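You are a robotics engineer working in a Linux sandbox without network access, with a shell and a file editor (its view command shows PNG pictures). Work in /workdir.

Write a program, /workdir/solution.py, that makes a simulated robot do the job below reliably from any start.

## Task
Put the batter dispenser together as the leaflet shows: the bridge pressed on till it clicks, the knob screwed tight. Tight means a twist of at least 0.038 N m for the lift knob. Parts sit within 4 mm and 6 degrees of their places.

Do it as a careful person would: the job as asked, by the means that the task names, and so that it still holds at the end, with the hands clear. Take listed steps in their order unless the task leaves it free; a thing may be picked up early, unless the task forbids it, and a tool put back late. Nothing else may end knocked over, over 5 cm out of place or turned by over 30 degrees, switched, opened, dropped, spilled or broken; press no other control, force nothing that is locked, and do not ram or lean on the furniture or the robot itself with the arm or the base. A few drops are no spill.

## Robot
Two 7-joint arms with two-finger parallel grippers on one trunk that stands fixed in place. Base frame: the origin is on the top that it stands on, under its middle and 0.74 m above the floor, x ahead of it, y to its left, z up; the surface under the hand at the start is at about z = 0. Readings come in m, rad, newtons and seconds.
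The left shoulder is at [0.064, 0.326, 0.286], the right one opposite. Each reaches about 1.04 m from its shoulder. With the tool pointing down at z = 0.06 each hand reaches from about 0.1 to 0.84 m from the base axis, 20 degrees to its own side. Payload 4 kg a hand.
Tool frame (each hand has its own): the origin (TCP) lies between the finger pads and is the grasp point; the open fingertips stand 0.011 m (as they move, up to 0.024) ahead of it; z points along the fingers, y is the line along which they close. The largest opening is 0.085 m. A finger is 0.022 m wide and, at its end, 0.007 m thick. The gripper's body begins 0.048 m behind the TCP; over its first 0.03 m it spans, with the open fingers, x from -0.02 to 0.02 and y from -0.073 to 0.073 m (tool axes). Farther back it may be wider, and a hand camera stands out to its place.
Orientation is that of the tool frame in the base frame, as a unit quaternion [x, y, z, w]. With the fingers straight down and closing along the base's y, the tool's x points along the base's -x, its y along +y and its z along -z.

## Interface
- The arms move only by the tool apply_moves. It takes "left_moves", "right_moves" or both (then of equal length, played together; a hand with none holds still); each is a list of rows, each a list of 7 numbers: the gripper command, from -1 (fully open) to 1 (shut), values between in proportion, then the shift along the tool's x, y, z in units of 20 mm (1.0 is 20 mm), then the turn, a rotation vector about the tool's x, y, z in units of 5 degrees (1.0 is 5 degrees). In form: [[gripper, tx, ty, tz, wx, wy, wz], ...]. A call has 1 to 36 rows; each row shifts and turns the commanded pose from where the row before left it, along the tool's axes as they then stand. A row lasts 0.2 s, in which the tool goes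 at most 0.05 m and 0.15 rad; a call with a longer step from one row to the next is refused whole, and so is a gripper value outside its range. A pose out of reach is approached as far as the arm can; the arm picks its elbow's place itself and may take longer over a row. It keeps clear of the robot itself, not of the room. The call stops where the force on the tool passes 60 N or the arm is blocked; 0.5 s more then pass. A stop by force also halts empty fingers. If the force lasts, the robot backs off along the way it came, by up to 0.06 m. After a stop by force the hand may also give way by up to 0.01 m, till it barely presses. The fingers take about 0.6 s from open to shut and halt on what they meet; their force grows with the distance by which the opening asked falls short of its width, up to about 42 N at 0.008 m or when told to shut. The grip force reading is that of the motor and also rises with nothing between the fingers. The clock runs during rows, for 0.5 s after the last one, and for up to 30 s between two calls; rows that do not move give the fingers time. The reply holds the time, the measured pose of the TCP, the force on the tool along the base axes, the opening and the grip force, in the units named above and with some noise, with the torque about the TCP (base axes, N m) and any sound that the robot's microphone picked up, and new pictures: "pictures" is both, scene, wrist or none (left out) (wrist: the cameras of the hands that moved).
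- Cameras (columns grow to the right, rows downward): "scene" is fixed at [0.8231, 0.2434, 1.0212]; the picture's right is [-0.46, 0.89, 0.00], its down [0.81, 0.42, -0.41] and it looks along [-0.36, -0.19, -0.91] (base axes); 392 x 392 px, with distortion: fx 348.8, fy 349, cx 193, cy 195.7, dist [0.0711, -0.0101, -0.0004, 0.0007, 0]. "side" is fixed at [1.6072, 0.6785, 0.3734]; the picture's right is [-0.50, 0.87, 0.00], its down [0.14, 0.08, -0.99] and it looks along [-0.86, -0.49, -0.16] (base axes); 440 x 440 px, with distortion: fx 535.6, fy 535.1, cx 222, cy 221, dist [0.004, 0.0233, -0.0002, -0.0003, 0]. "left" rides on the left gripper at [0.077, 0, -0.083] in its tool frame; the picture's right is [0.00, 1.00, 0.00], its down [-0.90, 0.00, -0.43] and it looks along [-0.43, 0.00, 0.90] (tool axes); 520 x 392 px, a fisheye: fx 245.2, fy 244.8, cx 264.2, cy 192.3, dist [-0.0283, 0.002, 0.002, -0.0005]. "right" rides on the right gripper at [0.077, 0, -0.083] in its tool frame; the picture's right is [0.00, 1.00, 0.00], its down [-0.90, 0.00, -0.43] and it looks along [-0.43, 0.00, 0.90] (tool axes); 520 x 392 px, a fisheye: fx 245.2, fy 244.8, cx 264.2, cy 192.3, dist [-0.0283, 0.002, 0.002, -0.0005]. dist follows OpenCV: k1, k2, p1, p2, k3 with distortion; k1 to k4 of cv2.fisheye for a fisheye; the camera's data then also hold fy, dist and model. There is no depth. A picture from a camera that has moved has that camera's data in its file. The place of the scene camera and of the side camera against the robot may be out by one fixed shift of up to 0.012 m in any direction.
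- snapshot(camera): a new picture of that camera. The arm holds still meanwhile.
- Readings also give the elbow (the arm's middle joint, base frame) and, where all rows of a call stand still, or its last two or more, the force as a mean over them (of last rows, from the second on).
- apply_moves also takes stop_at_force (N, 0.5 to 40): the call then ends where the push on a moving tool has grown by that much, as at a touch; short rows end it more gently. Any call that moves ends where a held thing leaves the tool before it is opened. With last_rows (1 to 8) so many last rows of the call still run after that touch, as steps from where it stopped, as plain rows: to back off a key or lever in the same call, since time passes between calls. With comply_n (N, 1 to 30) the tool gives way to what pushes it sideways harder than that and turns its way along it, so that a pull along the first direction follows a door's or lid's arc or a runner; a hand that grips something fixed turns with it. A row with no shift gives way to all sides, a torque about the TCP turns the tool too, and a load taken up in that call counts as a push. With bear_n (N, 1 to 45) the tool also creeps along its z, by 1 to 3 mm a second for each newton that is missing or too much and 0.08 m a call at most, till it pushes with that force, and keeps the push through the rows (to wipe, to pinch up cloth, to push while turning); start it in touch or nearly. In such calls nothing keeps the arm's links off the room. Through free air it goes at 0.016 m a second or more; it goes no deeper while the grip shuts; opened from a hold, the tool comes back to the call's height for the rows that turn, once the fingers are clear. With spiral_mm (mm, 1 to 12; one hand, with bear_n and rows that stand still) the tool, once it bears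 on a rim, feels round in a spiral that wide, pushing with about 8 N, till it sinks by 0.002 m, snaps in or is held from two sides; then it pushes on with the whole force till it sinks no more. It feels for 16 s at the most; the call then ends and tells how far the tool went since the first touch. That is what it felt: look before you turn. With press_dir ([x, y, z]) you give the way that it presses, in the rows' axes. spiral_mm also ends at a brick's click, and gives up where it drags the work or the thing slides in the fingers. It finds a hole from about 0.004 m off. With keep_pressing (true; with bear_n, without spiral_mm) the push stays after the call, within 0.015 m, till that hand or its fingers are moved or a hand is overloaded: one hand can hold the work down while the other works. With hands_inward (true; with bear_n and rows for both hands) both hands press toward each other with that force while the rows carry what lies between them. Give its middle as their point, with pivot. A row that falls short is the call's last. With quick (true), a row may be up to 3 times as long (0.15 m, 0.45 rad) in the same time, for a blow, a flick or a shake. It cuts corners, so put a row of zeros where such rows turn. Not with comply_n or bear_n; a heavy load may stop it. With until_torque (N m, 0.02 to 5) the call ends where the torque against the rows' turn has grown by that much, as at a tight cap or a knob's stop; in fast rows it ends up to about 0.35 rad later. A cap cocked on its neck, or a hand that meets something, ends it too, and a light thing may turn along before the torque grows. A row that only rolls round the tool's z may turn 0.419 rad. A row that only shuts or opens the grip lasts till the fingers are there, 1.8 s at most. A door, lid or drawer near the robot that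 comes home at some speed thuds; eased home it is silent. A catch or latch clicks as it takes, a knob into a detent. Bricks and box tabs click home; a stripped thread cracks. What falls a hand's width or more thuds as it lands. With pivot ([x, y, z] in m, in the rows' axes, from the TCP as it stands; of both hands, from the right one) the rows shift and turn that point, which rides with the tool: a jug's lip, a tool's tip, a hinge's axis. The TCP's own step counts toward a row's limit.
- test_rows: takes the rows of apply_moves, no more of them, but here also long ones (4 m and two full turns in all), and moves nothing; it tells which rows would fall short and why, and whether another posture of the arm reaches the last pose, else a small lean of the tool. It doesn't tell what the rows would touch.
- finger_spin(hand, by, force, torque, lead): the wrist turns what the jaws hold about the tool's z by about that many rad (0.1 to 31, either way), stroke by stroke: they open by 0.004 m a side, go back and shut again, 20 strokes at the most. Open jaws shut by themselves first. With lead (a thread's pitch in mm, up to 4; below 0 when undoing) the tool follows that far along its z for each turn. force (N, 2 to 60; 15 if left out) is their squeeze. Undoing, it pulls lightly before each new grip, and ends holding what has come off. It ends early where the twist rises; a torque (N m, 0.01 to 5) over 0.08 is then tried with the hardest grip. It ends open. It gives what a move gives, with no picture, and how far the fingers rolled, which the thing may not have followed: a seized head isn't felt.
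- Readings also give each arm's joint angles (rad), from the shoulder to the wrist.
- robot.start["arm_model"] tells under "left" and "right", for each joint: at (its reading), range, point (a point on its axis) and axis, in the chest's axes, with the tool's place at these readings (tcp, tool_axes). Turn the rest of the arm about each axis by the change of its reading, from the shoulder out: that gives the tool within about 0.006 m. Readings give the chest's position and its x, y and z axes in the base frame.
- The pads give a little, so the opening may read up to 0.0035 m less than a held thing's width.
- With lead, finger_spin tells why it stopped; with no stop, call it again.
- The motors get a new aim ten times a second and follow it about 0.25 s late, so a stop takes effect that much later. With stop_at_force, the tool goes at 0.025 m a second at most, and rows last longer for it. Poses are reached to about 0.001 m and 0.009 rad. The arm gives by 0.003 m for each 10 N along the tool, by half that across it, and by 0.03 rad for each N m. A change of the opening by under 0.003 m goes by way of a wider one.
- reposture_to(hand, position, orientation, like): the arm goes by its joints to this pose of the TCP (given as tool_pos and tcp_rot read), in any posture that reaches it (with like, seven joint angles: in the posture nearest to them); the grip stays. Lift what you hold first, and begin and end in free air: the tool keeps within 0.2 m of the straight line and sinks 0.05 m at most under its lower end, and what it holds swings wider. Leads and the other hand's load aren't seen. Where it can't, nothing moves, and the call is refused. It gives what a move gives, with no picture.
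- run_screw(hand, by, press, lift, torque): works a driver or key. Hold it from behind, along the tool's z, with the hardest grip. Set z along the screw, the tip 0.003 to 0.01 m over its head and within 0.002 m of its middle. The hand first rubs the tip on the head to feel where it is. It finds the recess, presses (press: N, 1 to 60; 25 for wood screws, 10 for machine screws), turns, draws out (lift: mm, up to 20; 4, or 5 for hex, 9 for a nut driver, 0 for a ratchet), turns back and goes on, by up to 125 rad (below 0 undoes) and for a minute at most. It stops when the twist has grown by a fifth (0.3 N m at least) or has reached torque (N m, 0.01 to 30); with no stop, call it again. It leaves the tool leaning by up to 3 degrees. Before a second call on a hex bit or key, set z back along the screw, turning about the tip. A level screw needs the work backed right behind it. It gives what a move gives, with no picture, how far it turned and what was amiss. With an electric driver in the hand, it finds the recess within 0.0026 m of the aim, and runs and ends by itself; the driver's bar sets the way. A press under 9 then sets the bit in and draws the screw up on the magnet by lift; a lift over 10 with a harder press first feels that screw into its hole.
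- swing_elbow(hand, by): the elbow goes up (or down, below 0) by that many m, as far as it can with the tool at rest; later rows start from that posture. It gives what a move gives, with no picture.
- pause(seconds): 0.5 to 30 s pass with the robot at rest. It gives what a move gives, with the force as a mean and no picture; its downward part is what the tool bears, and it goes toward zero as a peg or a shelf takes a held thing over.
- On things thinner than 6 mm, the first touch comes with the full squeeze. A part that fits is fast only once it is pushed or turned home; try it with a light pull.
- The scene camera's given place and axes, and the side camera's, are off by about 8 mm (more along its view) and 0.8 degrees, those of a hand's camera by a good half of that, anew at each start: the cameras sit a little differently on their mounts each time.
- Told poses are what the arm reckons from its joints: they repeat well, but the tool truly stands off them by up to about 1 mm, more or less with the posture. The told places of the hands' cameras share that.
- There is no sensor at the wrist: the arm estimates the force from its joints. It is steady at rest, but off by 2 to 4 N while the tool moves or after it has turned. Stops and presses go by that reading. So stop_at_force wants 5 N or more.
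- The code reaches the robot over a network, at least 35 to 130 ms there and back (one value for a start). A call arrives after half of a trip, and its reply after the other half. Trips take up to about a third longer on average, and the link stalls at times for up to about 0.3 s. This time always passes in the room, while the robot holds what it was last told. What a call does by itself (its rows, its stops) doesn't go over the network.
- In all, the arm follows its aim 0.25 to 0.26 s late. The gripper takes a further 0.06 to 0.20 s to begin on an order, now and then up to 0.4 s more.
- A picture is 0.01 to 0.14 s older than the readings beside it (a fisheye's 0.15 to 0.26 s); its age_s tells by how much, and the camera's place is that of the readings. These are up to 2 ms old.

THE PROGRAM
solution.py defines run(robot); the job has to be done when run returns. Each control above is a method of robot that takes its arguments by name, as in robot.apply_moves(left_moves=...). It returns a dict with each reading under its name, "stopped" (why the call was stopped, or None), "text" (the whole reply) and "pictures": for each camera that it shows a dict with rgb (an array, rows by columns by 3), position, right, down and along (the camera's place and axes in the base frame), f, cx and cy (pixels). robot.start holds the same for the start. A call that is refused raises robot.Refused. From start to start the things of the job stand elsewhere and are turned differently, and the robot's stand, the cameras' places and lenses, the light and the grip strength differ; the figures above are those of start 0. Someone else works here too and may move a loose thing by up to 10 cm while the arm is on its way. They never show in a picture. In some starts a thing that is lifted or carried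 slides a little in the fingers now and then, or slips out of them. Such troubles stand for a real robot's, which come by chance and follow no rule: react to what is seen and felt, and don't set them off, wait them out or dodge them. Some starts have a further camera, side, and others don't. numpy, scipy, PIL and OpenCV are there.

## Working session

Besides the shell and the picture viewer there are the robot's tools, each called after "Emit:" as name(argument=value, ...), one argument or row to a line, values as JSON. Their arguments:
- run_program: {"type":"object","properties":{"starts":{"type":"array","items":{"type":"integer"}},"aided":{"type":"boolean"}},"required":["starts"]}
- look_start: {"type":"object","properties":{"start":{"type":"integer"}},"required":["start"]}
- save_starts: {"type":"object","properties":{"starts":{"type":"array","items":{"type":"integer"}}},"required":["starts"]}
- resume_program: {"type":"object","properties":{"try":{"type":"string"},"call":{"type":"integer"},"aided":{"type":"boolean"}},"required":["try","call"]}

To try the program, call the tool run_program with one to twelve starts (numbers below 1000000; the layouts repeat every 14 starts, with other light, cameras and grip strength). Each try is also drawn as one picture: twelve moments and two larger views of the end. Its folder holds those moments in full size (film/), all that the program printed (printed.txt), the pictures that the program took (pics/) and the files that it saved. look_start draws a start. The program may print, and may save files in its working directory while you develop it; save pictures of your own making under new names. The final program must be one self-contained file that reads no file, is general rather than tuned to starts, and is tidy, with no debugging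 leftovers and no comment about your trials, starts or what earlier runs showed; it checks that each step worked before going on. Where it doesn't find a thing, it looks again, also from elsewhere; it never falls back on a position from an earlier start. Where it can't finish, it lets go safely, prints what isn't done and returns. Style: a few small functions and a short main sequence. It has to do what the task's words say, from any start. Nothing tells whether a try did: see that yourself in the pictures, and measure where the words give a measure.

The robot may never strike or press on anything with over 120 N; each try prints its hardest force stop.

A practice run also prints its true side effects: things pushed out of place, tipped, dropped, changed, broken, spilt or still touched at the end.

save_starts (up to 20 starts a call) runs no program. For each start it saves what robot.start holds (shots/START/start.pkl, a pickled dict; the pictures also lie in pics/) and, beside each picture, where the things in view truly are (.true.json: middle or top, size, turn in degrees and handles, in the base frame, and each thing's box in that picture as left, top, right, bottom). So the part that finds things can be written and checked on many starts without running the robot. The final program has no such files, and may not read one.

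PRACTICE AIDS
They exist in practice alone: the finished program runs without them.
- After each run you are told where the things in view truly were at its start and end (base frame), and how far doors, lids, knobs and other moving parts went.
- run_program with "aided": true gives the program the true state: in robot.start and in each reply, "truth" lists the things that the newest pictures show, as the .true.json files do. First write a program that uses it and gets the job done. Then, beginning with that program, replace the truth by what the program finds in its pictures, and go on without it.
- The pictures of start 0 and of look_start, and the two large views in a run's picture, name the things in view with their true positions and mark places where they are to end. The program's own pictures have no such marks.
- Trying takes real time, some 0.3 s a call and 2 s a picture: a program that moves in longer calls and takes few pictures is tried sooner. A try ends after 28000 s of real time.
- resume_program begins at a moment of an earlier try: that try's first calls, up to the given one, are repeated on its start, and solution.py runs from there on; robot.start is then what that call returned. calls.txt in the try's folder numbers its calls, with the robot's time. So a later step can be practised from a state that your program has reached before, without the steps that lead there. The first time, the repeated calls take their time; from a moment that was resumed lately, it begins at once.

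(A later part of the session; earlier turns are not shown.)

View /tmp/m1.png

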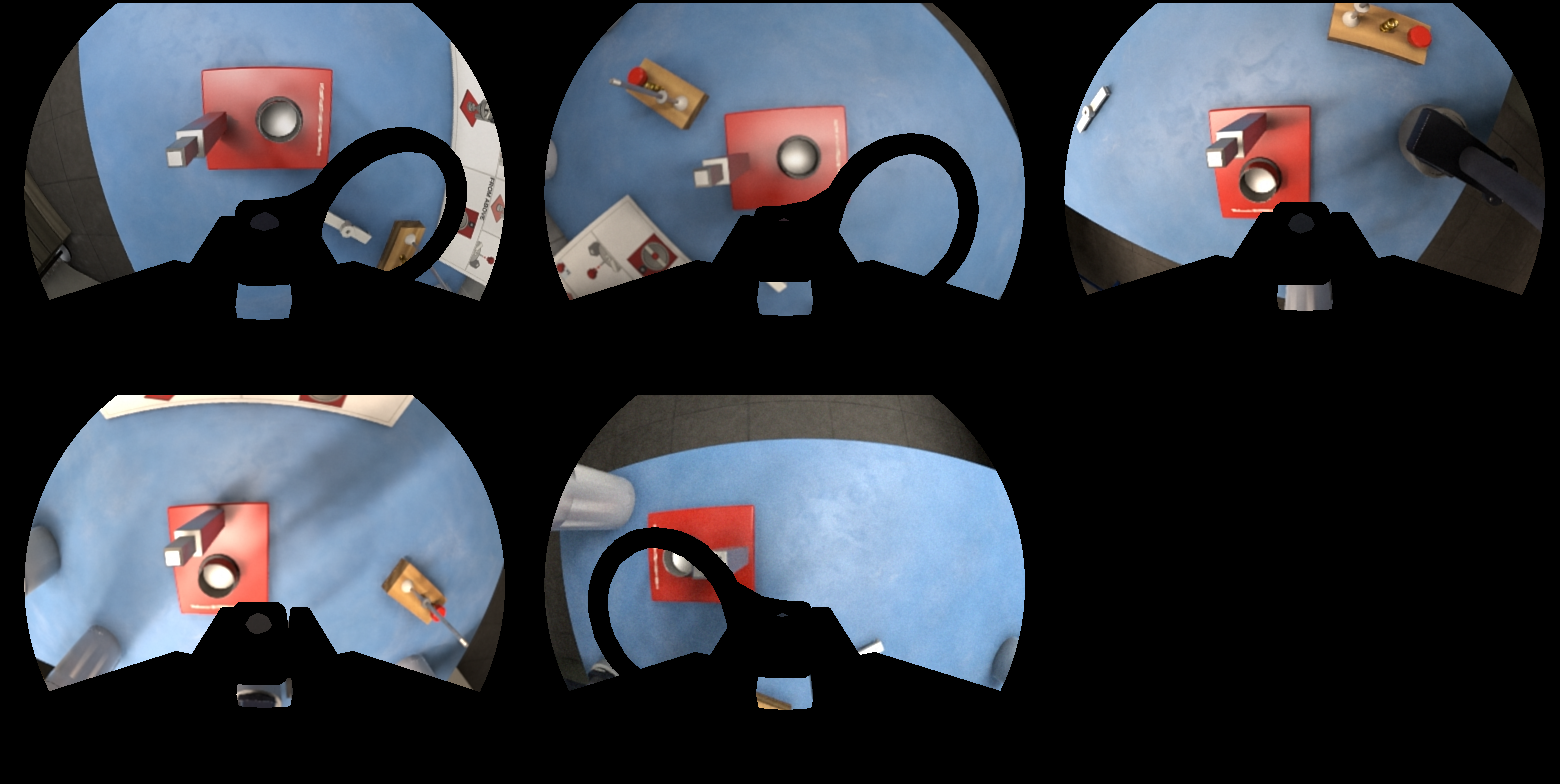

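```bash
cd /workdir/dev; cat p1.py
```

```text
"""Puts the batter dispenser together, guided by the two hand cameras."""
import re
from contextlib import suppress
from dataclasses import dataclass, field
from itertools import product

import cv2
import numpy as np
from numpy.linalg import inv, norm
from scipy.spatial import Delaunay, cKDTree
from scipy.spatial.transform import Rotation

X, Y, Z = np.eye(3)
ROUND = np.arange(24) * np.pi / 12
RANDOM = np.random.default_rng(0)
AWKWARD, HOPELESS = 100, 300  # costs of a grip that is to be avoided, and of one that is never tried


class Trouble(Exception):
    """A step did not work out, and may be tried again."""


class Failure(Exception):
    """The job cannot go on."""


# ---------------------------------------------------------------- geometry

def pose(position=(0, 0, 0), rotation=(0, 0, 0)):
    T = np.eye(4)
    T[:3, :3] = Rotation.from_rotvec(rotation).as_matrix()
    T[:3, 3] = position
    return T


def turn(T):
    return Rotation.from_matrix(T[:3, :3]).as_rotvec()


def spin(angle):
    c, s = np.cos(angle), np.sin(angle)
    return np.array([[c, -s, 0, 0], [s, c, 0, 0], [0, 0, 1, 0], [0, 0, 0, 1]])


def pitch(angle):
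    c, s = np.cos(angle), np.sin(angle)
    return np.array([[c, 0, s, 0], [0, 1, 0, 0], [-s, 0, c, 0], [0, 0, 0, 1]])


def lifted(T, height):
    return pose(Z * height) @ T


def backed(T, distance):
    return T @ pose(-Z * distance)


def carry(T, points):
    return points @ T[:3, :3].T + T[:3, 3]


def between(start, end, steps):
    way = inv(start) @ end
    return [start @ pose(way[:3, 3] * f, turn(way) * f) for f in np.linspace(0, 1, steps + 1)]


def heading(T):
    return np.arctan2(T[1, 0] - T[0, 1], T[0, 0] + T[1, 1])


def lean(T):
    return np.arccos(np.clip(T[2, 2], -1, 1))


def unit(v):
    return v / (norm(v, axis=-1, keepdims=True) + 1e-12)


def tool(position, yaw, tilt=0.0):
    """Fingers down with the camera toward yaw; tilt swings them toward the camera's side."""
    return pose(position, Z * yaw) @ np.diag([1, -1, -1, 1]) @ pitch(tilt)


def pads(position, yaw, tilt=0.0):
    """The tool pose that has the middle of the finger pads at this position."""
    return tool(position, yaw, tilt) @ pose(-0.012 * Z)


def overhang(tilt):
    """How far the fingers reach down below the middle of their pads."""
    return 0.012 * np.cos(tilt) + 0.011 * abs(np.sin(tilt))


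def lying(height, degrees):
    return pose(Z * height) @ pitch(np.radians(degrees))


# ------------------------------------------------------------------- parts
# An edge is sampled as rows of: point, direction, and the normals of its two faces.

def line(p, q, first, second, step=0.006):
    p, q = np.array(p, float), np.array(q, float)
    n = max(3, int(norm(q - p) / step))
    points = p + np.outer((np.arange(n) + 1) / (n + 1), q - p)
    return np.stack(np.broadcast_arrays(points, unit(q - p), first, second), 1)


def circle(radius, z, side=1, face=1):
    n = int(np.clip(radius * 1600, 20, 56))
    a = np.arange(n) * 2 * np.pi / n
    out = np.c_[np.cos(a), np.sin(a), np.zeros(n)]
    return np.stack(np.broadcast_arrays(out * radius + Z * z, np.cross(Z, out), out * side, Z * face), 1)


def frame(hx, hy, z, y=0.0, side=1, face=1):
    half, middle = np.array([hx, hy, 0]), np.array([0, y, z])
    return np.concatenate([line(middle + (out - np.cross(Z, out)) * half, middle + (out + np.cross(Z, out)) * half,
                                out * side, Z * face, min(0.006, max(hx, hy) / 4.6)) for out in (X, Y, -X, -Y)])


def box(hx, hy, low, high, y=0.0):
    corners = [line([i * hx, y + j * hy, low], [i * hx, y + j * hy, high], i * X, j * Y)
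               for i in (-1, 1) for j in (-1, 1) if high - low > 0.015]
    return np.concatenate([frame(hx, hy, high, y), frame(hx, hy, low, y, face=-1), *corners])


def flanks(radius, low, high, eye):
    """The two outline edges of an upright cylinder as seen from eye."""
    toward = unit(eye * [1, 1, 0])
    away = np.arccos(min(1, radius / np.hypot(*eye[:2])))
    outs = [spin(a)[:3, :3] @ toward * radius for a in (-away, away)]
    return np.concatenate([line(out + Z * low, out + Z * high, toward, toward, 0.003) for out in outs])


@dataclass(eq=False, repr=False)
class Part:
    """A thing's shape and handling, in its own frame: origin under its axis, z up."""
    name: str
    lines: list
    tubes: list = field(default_factory=list)   # radius, low, high
    mouth: tuple = (0.0, -1.0)                  # radius and height of the opening of a vessel
    thin: bool = False                          # whether it hides no more of the table than its edges do
    rests: tuple = (lying(0, 0),)               # the ways it can lie on the table, most upright first
    aliases: tuple = ()                         # other poses that have much the same outline
    spins: object = (0.0,)                      # turns that leave it looking the same
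    grips: list = field(default_factory=list)   # y, lowest fingertip height, yaw of the hand
    tilts: tuple = (0, 15, 30, 45)
    waist: float = 0.0                          # height at which it is taken once it has tipped over
    width: float = 0.0
    pull: float = 0.02                          # how far it must rise to come free where it lies
    seat: float = 0.0                           # height of its foot in the finished dispenser

    def edges(self, eye=(0.3, 0, 0.3)):
        return np.concatenate(self.lines + [flanks(*tube, np.array(eye)) for tube in self.tubes])

    def shows(self, edges, eye):
        """Which of the edge samples can be seen from eye."""
        points, sight = edges[:, 0], unit(eye - edges[:, 0])

        def passes(radius, z):
            crossing = points + sight * ((z - points[:, 2]) / np.maximum(sight[:, 2], 1e-3))[:, None]
            return np.hypot(*crossing.T[:2]) < radius

        hidden = (points[:, 2] < self.mouth[1]) & (passes(*self.mouth) != (np.hypot(*points.T[:2]) < self.mouth[0]))
        for radius, low, _ in self.tubes:
            hidden |= (points[:, 2] < low) & passes(radius, low)
        return (np.einsum("nij,nj->ni", edges[:, 2:], sight).max(1) > 0.03) & ~hidden

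    def hides(self, T, grid):
        """Which points of a level grid the part hides from above."""
        points = carry(T, self.edges()[:, 0])[:, :2]
        if self.thin:
            return cKDTree(points).query(grid[..., :2], distance_upper_bound=0.01)[0] < 0.0035
        return Delaunay(np.r_[points, [T[:2, 3]]]).find_simplex(grid[..., :2]) >= 0

    def alike(self, T):
        return [T @ spin(angle) for angle in self.spins]

    def holds(self, T):
        """Tool poses, in its own frame, by which the part can be taken where it stands or lies."""
        if lean(T) < 0.7:
            return [pads([0, y, low + overhang(t)], yaw, t) for y, low, yaw in self.grips for t in np.radians(self.tilts)]
        rest = pitch(lean(T))
        floor = max(carry(rest, self.edges()[:, 0])[:, 2].min(), -T[2, 3])
        return [inv(rest) @ pads([x, y, max(z, floor + 0.001 + overhang(t))], yaw, t)
                for x, y, z in carry(rest, np.array([[0, grip[0], self.waist] for grip in self.grips]))
                for yaw in (0, np.pi) for t in np.radians((-35, -20, 0, 20, 45, 55))]


POST = 0.080
STAND = Part("stand",
             [box(0.070, 0.085, 0.001, 0.010, 0.015), circle(0.0309, 0.016), circle(0.0253, 0.016, -1),
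              box(0.0117, 0.0117, 0.012, 0.140, POST), frame(0.0052, 0.0052, 0.1785, POST)],
             aliases=tuple(pose(Y * 0.015, Z * angle) @ pose(Y * -0.015) for angle in ROUND[6::6]))
BLOCK = Part("block", [box(0.0649, 0.0298, 0, 0.026)], aliases=(spin(np.pi),))
POT = Part("pot", [circle(0.050, 0.020), circle(0.050, 0.075)])
CUP = Part("cup", [circle(0.0247, 0.030), circle(0.0247, 0, face=-1), circle(0.0238, 0.001, -1)], [(0.0247, 0, 0.030)],
           mouth=(0.0243, 0.030), rests=(lying(0, 0), lying(0.0247, 90), lying(0.030, 180)),
           spins=ROUND, grips=[(0, 0.008, 0)], waist=0.019, width=0.050, seat=0.012)
HOOP = Part("hoop",
            [circle(0.059, 0.010), circle(0.051, 0.010, -1), circle(0.059, 0.002, face=-1), circle(0.051, 0.002, -1, -1),
             box(0.014, 0.014, 0, 0.034, POST), frame(0.0074, 0.0074, 0.034, POST, -1)],
            thin=True, aliases=tuple(map(spin, (-0.4, -0.2, 0.2, 0.4))),
            grips=[(POST, 0.011, yaw) for yaw in ROUND[::6]], width=0.028, seat=0.140)
HOPPER = Part("hopper", [circle(0.051, 0.120), circle(0.049, 0.120, -1), circle(0.0576, 0.097),
                         circle(0.013, 0.0205), circle(0.0055, 0.0205, -1)],
              mouth=(0.050, 0.120), rests=(lying(0, 0), lying(0.008, 63)), aliases=tuple(map(pose, 0.025 * np.array([X, Y, -X, -Y]))),
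              spins=ROUND, grips=[(-0.050, 0.102, 0), (0.050, 0.102, 0)], tilts=(0, 15, 30, 45, 55),
              waist=0.117, width=0.005, pull=0.11, seat=0.053)
ROD = Part("rod", [circle(0.002, 0.176), circle(0.008, 0.078), circle(0.011, 0.019)],
           [(0.003, 0.038, 0.075), (0.003, 0.080, 0.175)],
           thin=True, rests=(lying(0.012, 93),),
           spins=ROUND, grips=[(0, 0.130, 0)], waist=0.145, width=0.006, pull=0.04, seat=0.057)
SPRING = Part("spring", [circle(0.006, 0.037), circle(0.006, 0, face=-1)], [(0.006, 0, 0.037)],
              rests=(lying(0, 0), lying(0.006, 90)),
              spins=ROUND, grips=[(0, 0.022, 0)], waist=0.026, width=0.012, pull=0.04, seat=0.135)
BRIDGE = Part("bridge", [frame(0.0557, 0.009, 0.016), circle(0.011, 0.027), circle(0.0033, 0.027, -1)], [(0.011, 0.016, 0.027)],
              spins=(0, np.pi), grips=[(0, 0.006, 0), (0, 0.0175, np.pi / 2)], width=0.021, seat=0.164)
KNOB = Part("knob", [circle(0.012, 0.028), circle(0.0147, 0.0244), circle(0.0147, 0.013, face=-1), circle(0.009, 0, face=-1)],
            [(0.0147, 0.013, 0.0244)], rests=(lying(0, 0), lying(0.0147, 90), lying(0.028, 180)),
            spins=ROUND, grips=[(0, 0.010, 0)], waist=0.019, width=0.030, seat=0.231)
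TIP = Part("rod's tip", [circle(0.0021, 0.176)], [(0.003, 0.138, 0.175)])
ORDER = (CUP, HOOP, HOPPER, ROD, SPRING, BRIDGE, KNOB)
ON_BLOCK = {KNOB: (0.042, 0, 0.026), SPRING: (0, 0, 0.026), ROD: (-0.042, 0, 0.008)}


# ------------------------------------------------------------------- robot

def beads(p, q, radius):
    """Spheres in a row, as x, y, z and radius."""
    n = int(norm(np.subtract(q, p)) / (0.8 * radius)) + 2
    return np.c_[np.linspace(p, q, n), np.full(n, radius)]


def gripper(opening):
    """Spheres that fill the hand, in the tool frame."""
    y = opening / 2 + 0.003
    return np.concatenate([
        *(beads([0, s * y, 0.013], [0, s * (y + 0.008), -0.025], 0.011) for s in (-1, 1)),
        beads([0, -0.045 - y / 6, -0.048], [0, 0.045 + y / 6, -0.048], 0.020), beads([0, -0.050, -0.080], [0, 0.050, -0.080], 0.022),
        beads([0, 0, -0.130], [0, 0, -0.310], 0.048), beads([0.085, 0, -0.100], [0.050, 0, -0.120], 0.025),
        beads([-0.045, 0, -0.100], [-0.040, 0, -0.110], 0.025), beads([0.060, -0.030, -0.150], [0.060, 0.030, -0.150], 0.018)])


TRUNK = np.concatenate([box(0.105, 0.026, 0.090, 0.120)[:, 0] - 0.015 * X, line([0.02, 0, 0.12], [-0.13, 0, 0.74], X, X)[:, 0],
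                        *(circle(0.055, z)[::2, 0] + [x, y, 0] for x, y, top in ((0, 0, 0.07), (0.06, 0.33, 0.3), (0.06, -0.33, 0.3))
                          for z in np.arange(0, top, 0.03))])
UPPER_ARM, FOREARM, WRIST = 0.4208, 0.3143, 0.3095
JOINT_ENDS = np.array([3.0, 2.15, 3.0, 2.48, 3.0, 2.0, 3.0])


def joint_triple(T, like, weight):
    """The turns about z, y and z that give T: of the two sets, the one whose (weighted) rolls are nearer to like."""
    return min(([np.arctan2(s * T[1, 2], s * T[0, 2]), s * lean(T), np.arctan2(s * T[2, 1], -s * T[2, 0])] for s in (1, -1)),
               key=lambda q: abs(q - like) @ [weight, 0, 1])


class Hand:
    def __init__(self, robot, name, clicks):
        self.robot, self.name, self.reply, self.clicks = robot, name, robot.start, clicks
        self.side = 1 if name == "left" else -1
        self.shoulder = np.array([0.06, 0.33 * self.side, 0.2857])
        self.signs = np.array([-self.side, 1, self.side, 1, self.side, 1, self.side])
        self.other = None
        self.room = 0.345             # how far to its side no wall can be in the arm's way
        self.depth = 0.55             # and how far ahead
        self.command = -1.0
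        self.mount = np.zeros(6)      # how the camera truly sits against its told place
        self.parked = False
        self.load = self.hold = None  # the part in the fingers, and the tool's pose in that part's frame

    def call(self, control, **arguments):
        """Gives the robot an order for this hand; tells why it was stopped, if it was."""
        self.reply = getattr(self.robot, control)(**arguments)
        self.clicks += re.findall("snap|pop", str(self.reply.get("heard")))
        if self.load and (self.read("grip_width") < 0.5 * self.load.width or "left the tool" in self.reply["text"]):
            part, self.load = self.load, None
            raise Trouble(f"the {part.name} slipped out")
        if "on something outside" in self.reply["text"]:
            raise Trouble(f"the {self.name} arm met something")
        return self.reply["stopped"]

    def read(self, key):
        return np.array(self.reply[f"{self.name}_{key}"])

    @property
    def pose(self):
        return pose(self.read("tool_pos"), Rotation.from_quat(self.read("tcp_rot")).as_rotvec())

    def posture(self, T, like=np.zeros(7)):
        """Joint angles for a tool pose with the elbow up; for a level tool, as high as the room at its side allows."""
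        w = T[:3, 3] - WRIST * T[:3, 2] - self.shoulder
        bend = np.arccos(np.clip((w @ w - UPPER_ARM ** 2 - FOREARM ** 2) / (2 * UPPER_ARM * FOREARM), -1, 1))
        along = spin(np.arctan2(w[1], w[0])) @ pitch(np.arctan2(np.hypot(*w[:2]), w[2]))
        rise = pitch(-np.arctan2(FOREARM * np.sin(bend), UPPER_ARM + FOREARM * np.cos(bend)))
        for swivel in np.arange(0, 0.85, 0.05):
            upper = along @ spin(self.side * swivel) @ rise
            if T[2, 2] < -0.5 or self.side * (self.shoulder[1] + UPPER_ARM * upper[1, 2]) < self.room:
                break
        wrist, like = inv(upper @ pitch(bend)) @ T @ spin(np.pi), like * self.signs
        return self.signs * [*joint_triple(upper, like[:3], 0.5), bend, *joint_triple(wrist, like[4:], 1.5)]

    def frames(self, q):
        """The poses of the elbow, the wrist and the tool at these joint angles."""
        q = q * self.signs
        elbow = pose(self.shoulder) @ spin(q[0]) @ pitch(q[1]) @ spin(q[2]) @ pose(UPPER_ARM * Z)
        wrist = elbow @ pitch(q[3]) @ pose(FOREARM * Z)
        return elbow, wrist, wrist @ spin(q[4]) @ pitch(q[5]) @ spin(q[6] + np.pi) @ pose(WRIST * Z)

    def limbs(self, q):
        """Points along the arm, from the shoulder to the back of the hand."""
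        elbow, wrist, T = self.frames(q)
        joints = np.array([self.shoulder, elbow[:3, 3], wrist[:3, 3], carry(T, -0.15 * Z)])
        return np.linspace(joints[:-1], joints[1:], 8, axis=1).reshape(-1, 3)

    def bulge(self, T):
        """How far the arm sticks out, ahead and sideways, beyond both the hand and the room that is known."""
        farthest = (self.limbs(self.posture(T))[:, :2] * [1, self.side]).max(0)
        return farthest - np.maximum([self.depth, self.room], T[:2, 3] * [1, self.side])

    def strain(self, T):
        """Zero where the arm is at ease, large toward the ends of its joints and where it bulges."""
        q = abs(self.posture(T))
        over = [8 * (q[0] - 1.45), 0.7 - q[3], 2 * (q[3] - 2.25), q[4] - 2.5, 0.45 - q[5], 2 * (q[5] - 1.8),
                2 * (q[6] - 2.7), *(100 * self.bulge(T))]
        return 10 * np.maximum(over, 0).sum() + HOPELESS * (not 0.15 < q[3] < 2.5)

    def within_reach(self, T):
        """The pose, moved level and leaned till the elbow is not straight, folded or bulging, nor the wrist overbent."""
        out = unit((T[:3, 3] - WRIST * T[:3, 2] - self.shoulder) * [1, 1, 0])
        for _ in range(60):
            _, shoulder, _, elbow, _, wrist, roll = self.posture(T)
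            if not 0.45 < elbow < 2.4 or (shoulder < 0 and self.bulge(T)[1] > 0.005):
                T = pose(out * 0.01 * np.sign(elbow - 1)) @ T
            elif abs(wrist) > 1.96:
                T = T @ spin(-self.side * roll) @ pitch(0.03 * np.sign(wrist)) @ spin(self.side * roll)
            else:
                break
        return T

    def play(self, steps, **options):
        """Runs steps, each a pose relative to the last; tells why they were stopped, if they were."""
        rows = [[self.command, *(T[:3, 3] / 0.02).tolist(), *(np.degrees(turn(T)) / 5).tolist()] for T in steps]
        for i in range(0, len(rows), 36):
            if self.call("apply_moves", **{f"{self.name}_moves": rows[i:i + 36]}, **options):
                break
        return self.reply["stopped"]

    def move(self, T, step=0.03, **options):
        """Goes straight to a pose, in steps of at most this length."""
        way = inv(self.pose) @ T
        path = between(self.pose, T, int(max(norm(way[:3, 3]) / step, norm(turn(way)) / 0.13)) + 1)
        return self.play([inv(a) @ b for a, b in zip(path, path[1:])], **options)

    def settle(self, T):
        """Takes out what is left of the way to a pose."""
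        for _ in range(2):
            if norm((self.pose - T)[:3, 3]) > 0.0004:
                self.move(T)

    def grip(self, opening):
        self.command = float(np.clip(1 - 2 * opening / 0.085, -1, 1))
        self.play([pose()])
        return float(self.read("grip_width"))

    def route(self, goal):
        """Postures that lead to the goal, bent so that the arm keeps in the known room, high, and off the robot."""
        start = self.read("joint angles")
        robot = cKDTree(np.r_[TRUNK[TRUNK[:, 2] > 0.3], self.other.limbs(self.other.read("joint angles"))])

        def excess(q):
            points = np.r_[self.limbs(q)[4:], self.frames(q)[2][None, :3, 3]]
            x, y, z = points.T
            return np.array([x.max() - self.depth, (y * self.side).max() - self.room, -0.15 - x.min(),
                             0.42 + 0.13 * bool(self.load) - z.min(), 0.2 - robot.query(points)[0].min()])

        allowed = np.max([np.zeros(5), excess(start), excess(goal)], 0) + 0.01
        bends = RANDOM.normal(0, 0.4, (150, 7)) * np.linspace(0, 1.5, 150)[:, None]
        along = np.linspace(0, 1, 17)[:, None]
        routes = np.clip(start + along * (goal - start) + bends[:, None] * np.sin(np.pi * along), -JOINT_ENDS, JOINT_ENDS)
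        best = np.inf, routes[0]
        for bend, route in zip(bends, routes):
            if 0.02 * norm(bend) < best[0]:
                cost = 0.02 * norm(bend) + np.maximum(np.max([excess(q) for q in route], 0) - allowed, 0).sum()
                best = min(best, (cost, route), key=lambda choice: choice[0])
        return best[1]

    def hop(self, route, T):
        """Follows a route of postures to a pose, in pieces that are near enough to straight."""
        tips = np.array([self.frames(q)[2][:3, 3] for q in route])
        plain = np.array([self.frames(q)[2][:3, 3] for q in np.linspace(route[0], route[-1], len(route))])
        straight = np.linspace(tips[0], tips[-1], len(route))
        if (abs(route - np.linspace(route[0], route[-1], len(route))).max() < 0.1
                and norm(plain - straight, axis=1).max() < 0.14 and plain[:, 2].min() > straight[:, 2].min() - 0.03):
            with suppress(self.robot.Refused):
                return self.call("reposture_to", hand=self.name, position=T[:3, 3].tolist(), like=route[-1].tolist(),
                                 orientation=Rotation.from_matrix(T[:3, :3]).as_quat().tolist())
        if len(route) == 2:
            return self.move(T)
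        half = len(route) // 2
        self.hop(route[:half + 1], self.frames(route[half])[2])
        return self.hop(route[half:], T)

    def swing(self, T, onward=None):
        """Goes by the joints to a pose in free air, in a posture that suits the onward pose."""
        self.parked = False
        for _ in range(2):
            self.hop(self.route(self.posture(T, self.posture(T if onward is None else onward))), T)
            if abs(self.pose - T).max() < 0.04:
                return
        raise Trouble(f"the {self.name} arm found no way")

    def rise(self, height):
        if self.pose[2, 3] < height - 0.01:
            self.move(self.within_reach(lifted(self.pose, height - self.pose[2, 3])))

    def travel(self, T, height=0.32):
        """Goes to a pose over everything that stands on the table."""
        self.rise(height)
        self.swing(self.within_reach(lifted(T, max(0, height - T[2, 3]))), T)
        return self.move(T, stop_at_force=12)

    def park(self):
        if not self.parked:
            self.rise(0.32)
            self.swing(tool([0.44, 0.30 * self.side, 0.88], 0, 1.2))
            self.parked = True

    def look(self):
        self.call("pause", seconds=0.5)
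        return View(self, self.robot.snapshot(camera=self.name)["pictures"][self.name])
```

```bash
cd /workdir/dev; cat p2.py
```

```text
# ------------------------------------------------------------------ vision

def sample(image, pixels, outside=0.0):
    pixels = pixels.astype(np.float32)
    return cv2.remap(image, pixels[..., 0], pixels[..., 1], cv2.INTER_LINEAR, borderValue=(outside,) * 3)


def chroma(image):
    return image / (image.sum(-1, keepdims=True) + 1e-3) - 1 / 3


class View:
    """One picture of a hand camera, with a mask of the pixels that the hand does not cover."""

    def __init__(self, hand, picture):
        self.hand, self.lens, self.tool = hand, picture, hand.pose
        axes = np.array([picture["right"], picture["down"], picture["along"]]).T
        self.told = pose(picture["position"], Rotation.from_matrix(axes).as_rotvec())
        self.image = cv2.GaussianBlur(picture["rgb"].astype(np.float32), (0, 0), 0.7)
        rows, columns = np.indices(self.image.shape[:2])
        self.clear = np.uint8((np.hypot(columns - picture["cx"], rows - picture["cy"]) < 0.98 * picture["f"]))
        self.clear[:3] = self.clear[-3:] = 0
        self.grain = 2 + 2 * np.median(norm(np.diff(self.image, axis=1), axis=2)[self.clear[:, 1:] > 0])
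        y = hand.read("grip_width") / 2
        for side in (-1, 1):
            for corners in ([(y, 0.024), (y + 0.008, 0.024), (y, -0.020), (y + 0.016, -0.020)],
                            [(y, -0.016), (y + 0.022, -0.012), (0.005, -0.055), (0.075, -0.055)],
                            [(0, -0.045), (0.075, -0.055), (0, -0.080), (0.075, -0.080)]):
                points = [(x * (0.012 if z > -0.03 else 0.022), side * v, z) for v, z in corners for x in (-1, 1)]
                self.clear = self.without(carry(self.tool, np.array(points)), self.clear)
        self.free = self.clear        # less what the hand holds
        self.known = np.zeros_like(self.clear)  # the edges of other things than the one that is sought

    def camera(self, change=np.zeros(6)):
        mount = self.hand.mount + change
        return self.told @ pose(mount[:3], mount[3:])

    def project(self, points, camera=None):
        camera = self.camera() if camera is None else camera
        p = (points - camera[:3, 3]) @ camera[:3, :3]
        angle = np.arctan2(np.hypot(p[..., 0], p[..., 1]), p[..., 2])
        radius = angle * np.polyval([*self.lens["dist"][::-1], 1], angle ** 2)
        return unit(p[..., :2]) * radius[..., None] * [self.lens["f"], self.lens["fy"]] + [self.lens["cx"], self.lens["cy"]]

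    def without(self, points, mask):
        """The mask less what a body with these corner points covers."""
        hull = cv2.convexHull(np.int32(self.project(points).round()))
        return cv2.polylines(cv2.fillConvexPoly(mask.copy(), hull, 0), [hull], True, 0, 3)

    def hide(self, part, T):
        """Takes what a held part covers out of the free pixels."""
        points = carry(T, part.edges()[:, 0])
        for piece in cKDTree(points).query_ball_point(points[::2], 0.015) if part.thin else [slice(None)]:
            self.free = self.without(points[piece], self.free)

    def slopes(self, pixels, normals, offsets):
        """How steeply the colour changes across each edge sample, at these offsets from it."""
        spots = pixels[:, None] + offsets[:, None] * normals[:, None]
        step = 0.5 * normals[:, None]
        return norm(sample(self.image, spots + step) - sample(self.image, spots - step), axis=2) / self.grain


def ground(middle, half, step):
    return np.stack(np.meshgrid(*(c + np.arange(-half, half + step / 2, step) for c in middle[:2]), [0.0], indexing="ij"), -1)[:, :, 0]


def top_view(views, grid):
    """For each view: the chroma at the grid's points, and how well the view shows them."""
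    colours, weights = [], []
    for view in views:
        pixels, sight = view.project(grid), view.camera()[:3, 3] - grid
        colours.append(chroma(sample(view.image, pixels)))
        weights.append(sample(view.clear, pixels) * np.maximum(sight[..., 2], 0) / norm(sight, axis=-1) ** 2)
    return np.array(colours), np.array(weights)


def bare_colour(views):
    """The chroma of the table: the commonest tint in front of the robot that is not grey."""
    colours, weights = top_view(views, ground([0.3, 0], 0.25, 0.01))
    tints = colours[(weights > 0) & (norm(colours, axis=-1) > 0.04)]
    return np.median(tints[unit(tints) @ unit(np.median(tints, axis=0)) > 0.9], axis=0)


def cover(views, grid, table):
    """For each view: how unlike the bare table the grid's points look (0 to 1), and the weight of that."""
    colours, weights = top_view(views, grid)
    return np.clip(1.8 - 2.5 * colours @ table / (table @ table), 0, 1), weights


def outlines(part, rest, views, table, middle, half, count):
    """The poses at which the outline of the part, so resting, best matches what covers the table, best first."""
    step = 0.004
    points = carry(rest, part.edges()[:, 0])
    rest = pose(-points.mean(0) * [1, 1, 0] * (lean(rest) > 0)) @ rest
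    grid = ground(middle, half + 0.12, step) + Z * np.median(points[:, 2])
    covered, weights = cover(views, grid, table)
    covered = np.float32(((covered * weights).sum(0) + 0.05) / (weights.sum(0) + 0.1))
    patch = ground([0, 0], 0.152, step)
    yaws = np.arange(0, 2 * np.pi, np.pi / 24 if has_heading(part, rest) else 7)
    scores = []
    for yaw in yaws:
        inside = np.float32(part.hides(spin(yaw) @ rest, patch))
        blurred, wider = (cv2.dilate(inside, cv2.getStructuringElement(cv2.MORPH_ELLIPSE, (n, n)))
                          for n in ((3, 7) if part.thin else (5, 13)))
        around = wider - blurred
        scores.append(cv2.filter2D(covered, -1, inside / inside.sum() - (3 if part.thin else 1) * around / around.sum()))
    best, choice = np.max(scores, 0), np.argmax(scores, 0)
    best[abs(grid - middle)[..., :2].max(-1) > half] = -1
    found = []
    for _ in range(count):
        cell = np.unravel_index(best.argmax(), best.shape)
        found.append((best[cell], pose(grid[cell] * [1, 1, 0], Z * yaws[choice[cell]]) @ rest))
        best[norm(grid - grid[cell], axis=-1) < 0.05] = -1
    return found


def has_heading(part, T):
    """Whether a turn about the vertical changes how the part looks."""
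    return len(part.spins) < 3 or abs(T[2, 2]) < 0.8


def trace(view, layers, T, spread, mask):
    """The visible edge samples of layered parts at pose T: pixels, normals, and the pixel shift per unknown."""
    camera, rows = view.camera(), []
    for part, place in layers[::-1]:
        eye = carry(inv(T @ place), camera[:3, 3])
        edges = part.edges(eye)
        points = carry(place, edges[:, 0])
        shown = part.shows(edges, eye) & (sample(mask, view.project(carry(T, points))[None])[0] > 0)
        rows.append(np.stack([points, points + 1e-4 * edges[:, 1] @ place[:3, :3].T], 1)[shown])
        mask = view.without(carry(T, points), mask)
    points = np.concatenate(rows)
    pixels, ahead = np.moveaxis(view.project(carry(T, points)), 1, 0)
    normals = unit(ahead - pixels)[:, ::-1] * [1, -1]
    shifts = [view.project(carry(T @ pose(d[:3], d[3:6]), points[:, 0]), view.camera(d[6:])) - pixels
              for d in 1e-3 * np.diag(spread)[spread > 0]]
    return pixels, normals, 1e3 * np.einsum("knj,nj->nk", shifts, normals)


def fit(views, layers, T, spread, carried=False):
    """Moves a pose till the parts' edges lie on those of the pictures.

    spread tells how far off it may be: its shift and turn, then (to calibrate) those of the camera.
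    A carried pose is one in the tool frame. Gives the pose and the share of edges that were found.
    """
    attitude = pose(rotation=turn(T))
    T, layers = pose(T[:3, 3]), [(part, attitude @ place) for part, place in layers]
    spread = np.pad(np.array(spread, float), (0, 12 - len(spread)))
    total, random = np.zeros(np.count_nonzero(spread)), np.random.default_rng(0)
    for stage, reach in enumerate((16, 8, 2.5, 2, 1.5, 1.5)):
        offsets = np.arange(-reach, reach + 0.1, 0.5)
        slopes, shifts, known = [], [], []
        for view in views:
            pixels, normals, shift = trace(view, layers, view.tool @ T if carried else T, spread,
                                           view.clear if carried else view.free)
            if len(pixels):
                slopes.append(view.slopes(pixels, normals, offsets))
                shifts.append(shift)
                known.append(sample(view.known, pixels[None])[0])
        if sum(map(len, slopes)) < 12:
            return T @ attitude, 0.0
        slopes, shifts = np.concatenate(slopes), np.concatenate(shifts)
        if stage < 2:
            step = best_trial(slopes, shifts, total, 0.3 ** stage, random)
        else:
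            step, hits = least_squares(slopes, shifts, total, offsets)
        total += step
        change = np.zeros(12)
        change[spread > 0] = step * spread[spread > 0]
        T = T @ pose(change[:3], change[3:6])
        views[0].hand.mount += change[6:]
    return T @ attitude, np.mean(hits * (1 - 0.6 * np.concatenate(known)))


def best_trial(slopes, shifts, total, width, random):
    """The step, out of ever narrower random draws, that puts the most edge under the samples."""
    strength = np.float32(slopes ** 2 / (slopes ** 2 + 4))
    best, scatter = np.zeros(len(total)), width * np.eye(len(total))
    for blur in (2.5, 1.5, 1):
        soft = cv2.GaussianBlur(strength, (0, 1), blur)
        trials = best + np.r_[[0 * best], random.normal(size=(1500, len(best))) @ scatter]
        columns = np.clip(2 * trials @ shifts.T + slopes.shape[1] / 2, 0, slopes.shape[1] - 1).astype(int)
        merit = soft[np.arange(len(soft)), columns].mean(1) - 0.004 * ((total + trials) ** 2).sum(1)
        ranked = trials[np.argsort(-merit)]
        best, scatter = ranked[0], np.linalg.cholesky(np.cov(ranked[:60].T) + 1e-6 * np.eye(len(best))).T
    return best


def least_squares(slopes, shifts, total, offsets):
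    """The step that draws each sample to its nearest edge, and which samples lie on one."""
    before, here, after = slopes[:, :-2], slopes[:, 1:-1], slopes[:, 2:]
    places = offsets[1:-1] + 0.25 * (before - after) / np.minimum(before - 2 * here + after, -1e-6)
    weights = ((here >= before) & (here > after)) * np.clip(here - 0.7, 0, 2) / 2 / (1 + (2.5 * places / offsets[-1]) ** 2)
    nearest = np.arange(len(slopes)), weights.argmax(1)
    weight, place = weights[nearest], places[nearest]
    step = np.linalg.solve(shifts.T @ (shifts * weight[:, None]) + np.eye(len(total)), shifts.T @ (weight * place) - total)
    return step, weight > 0.1
```

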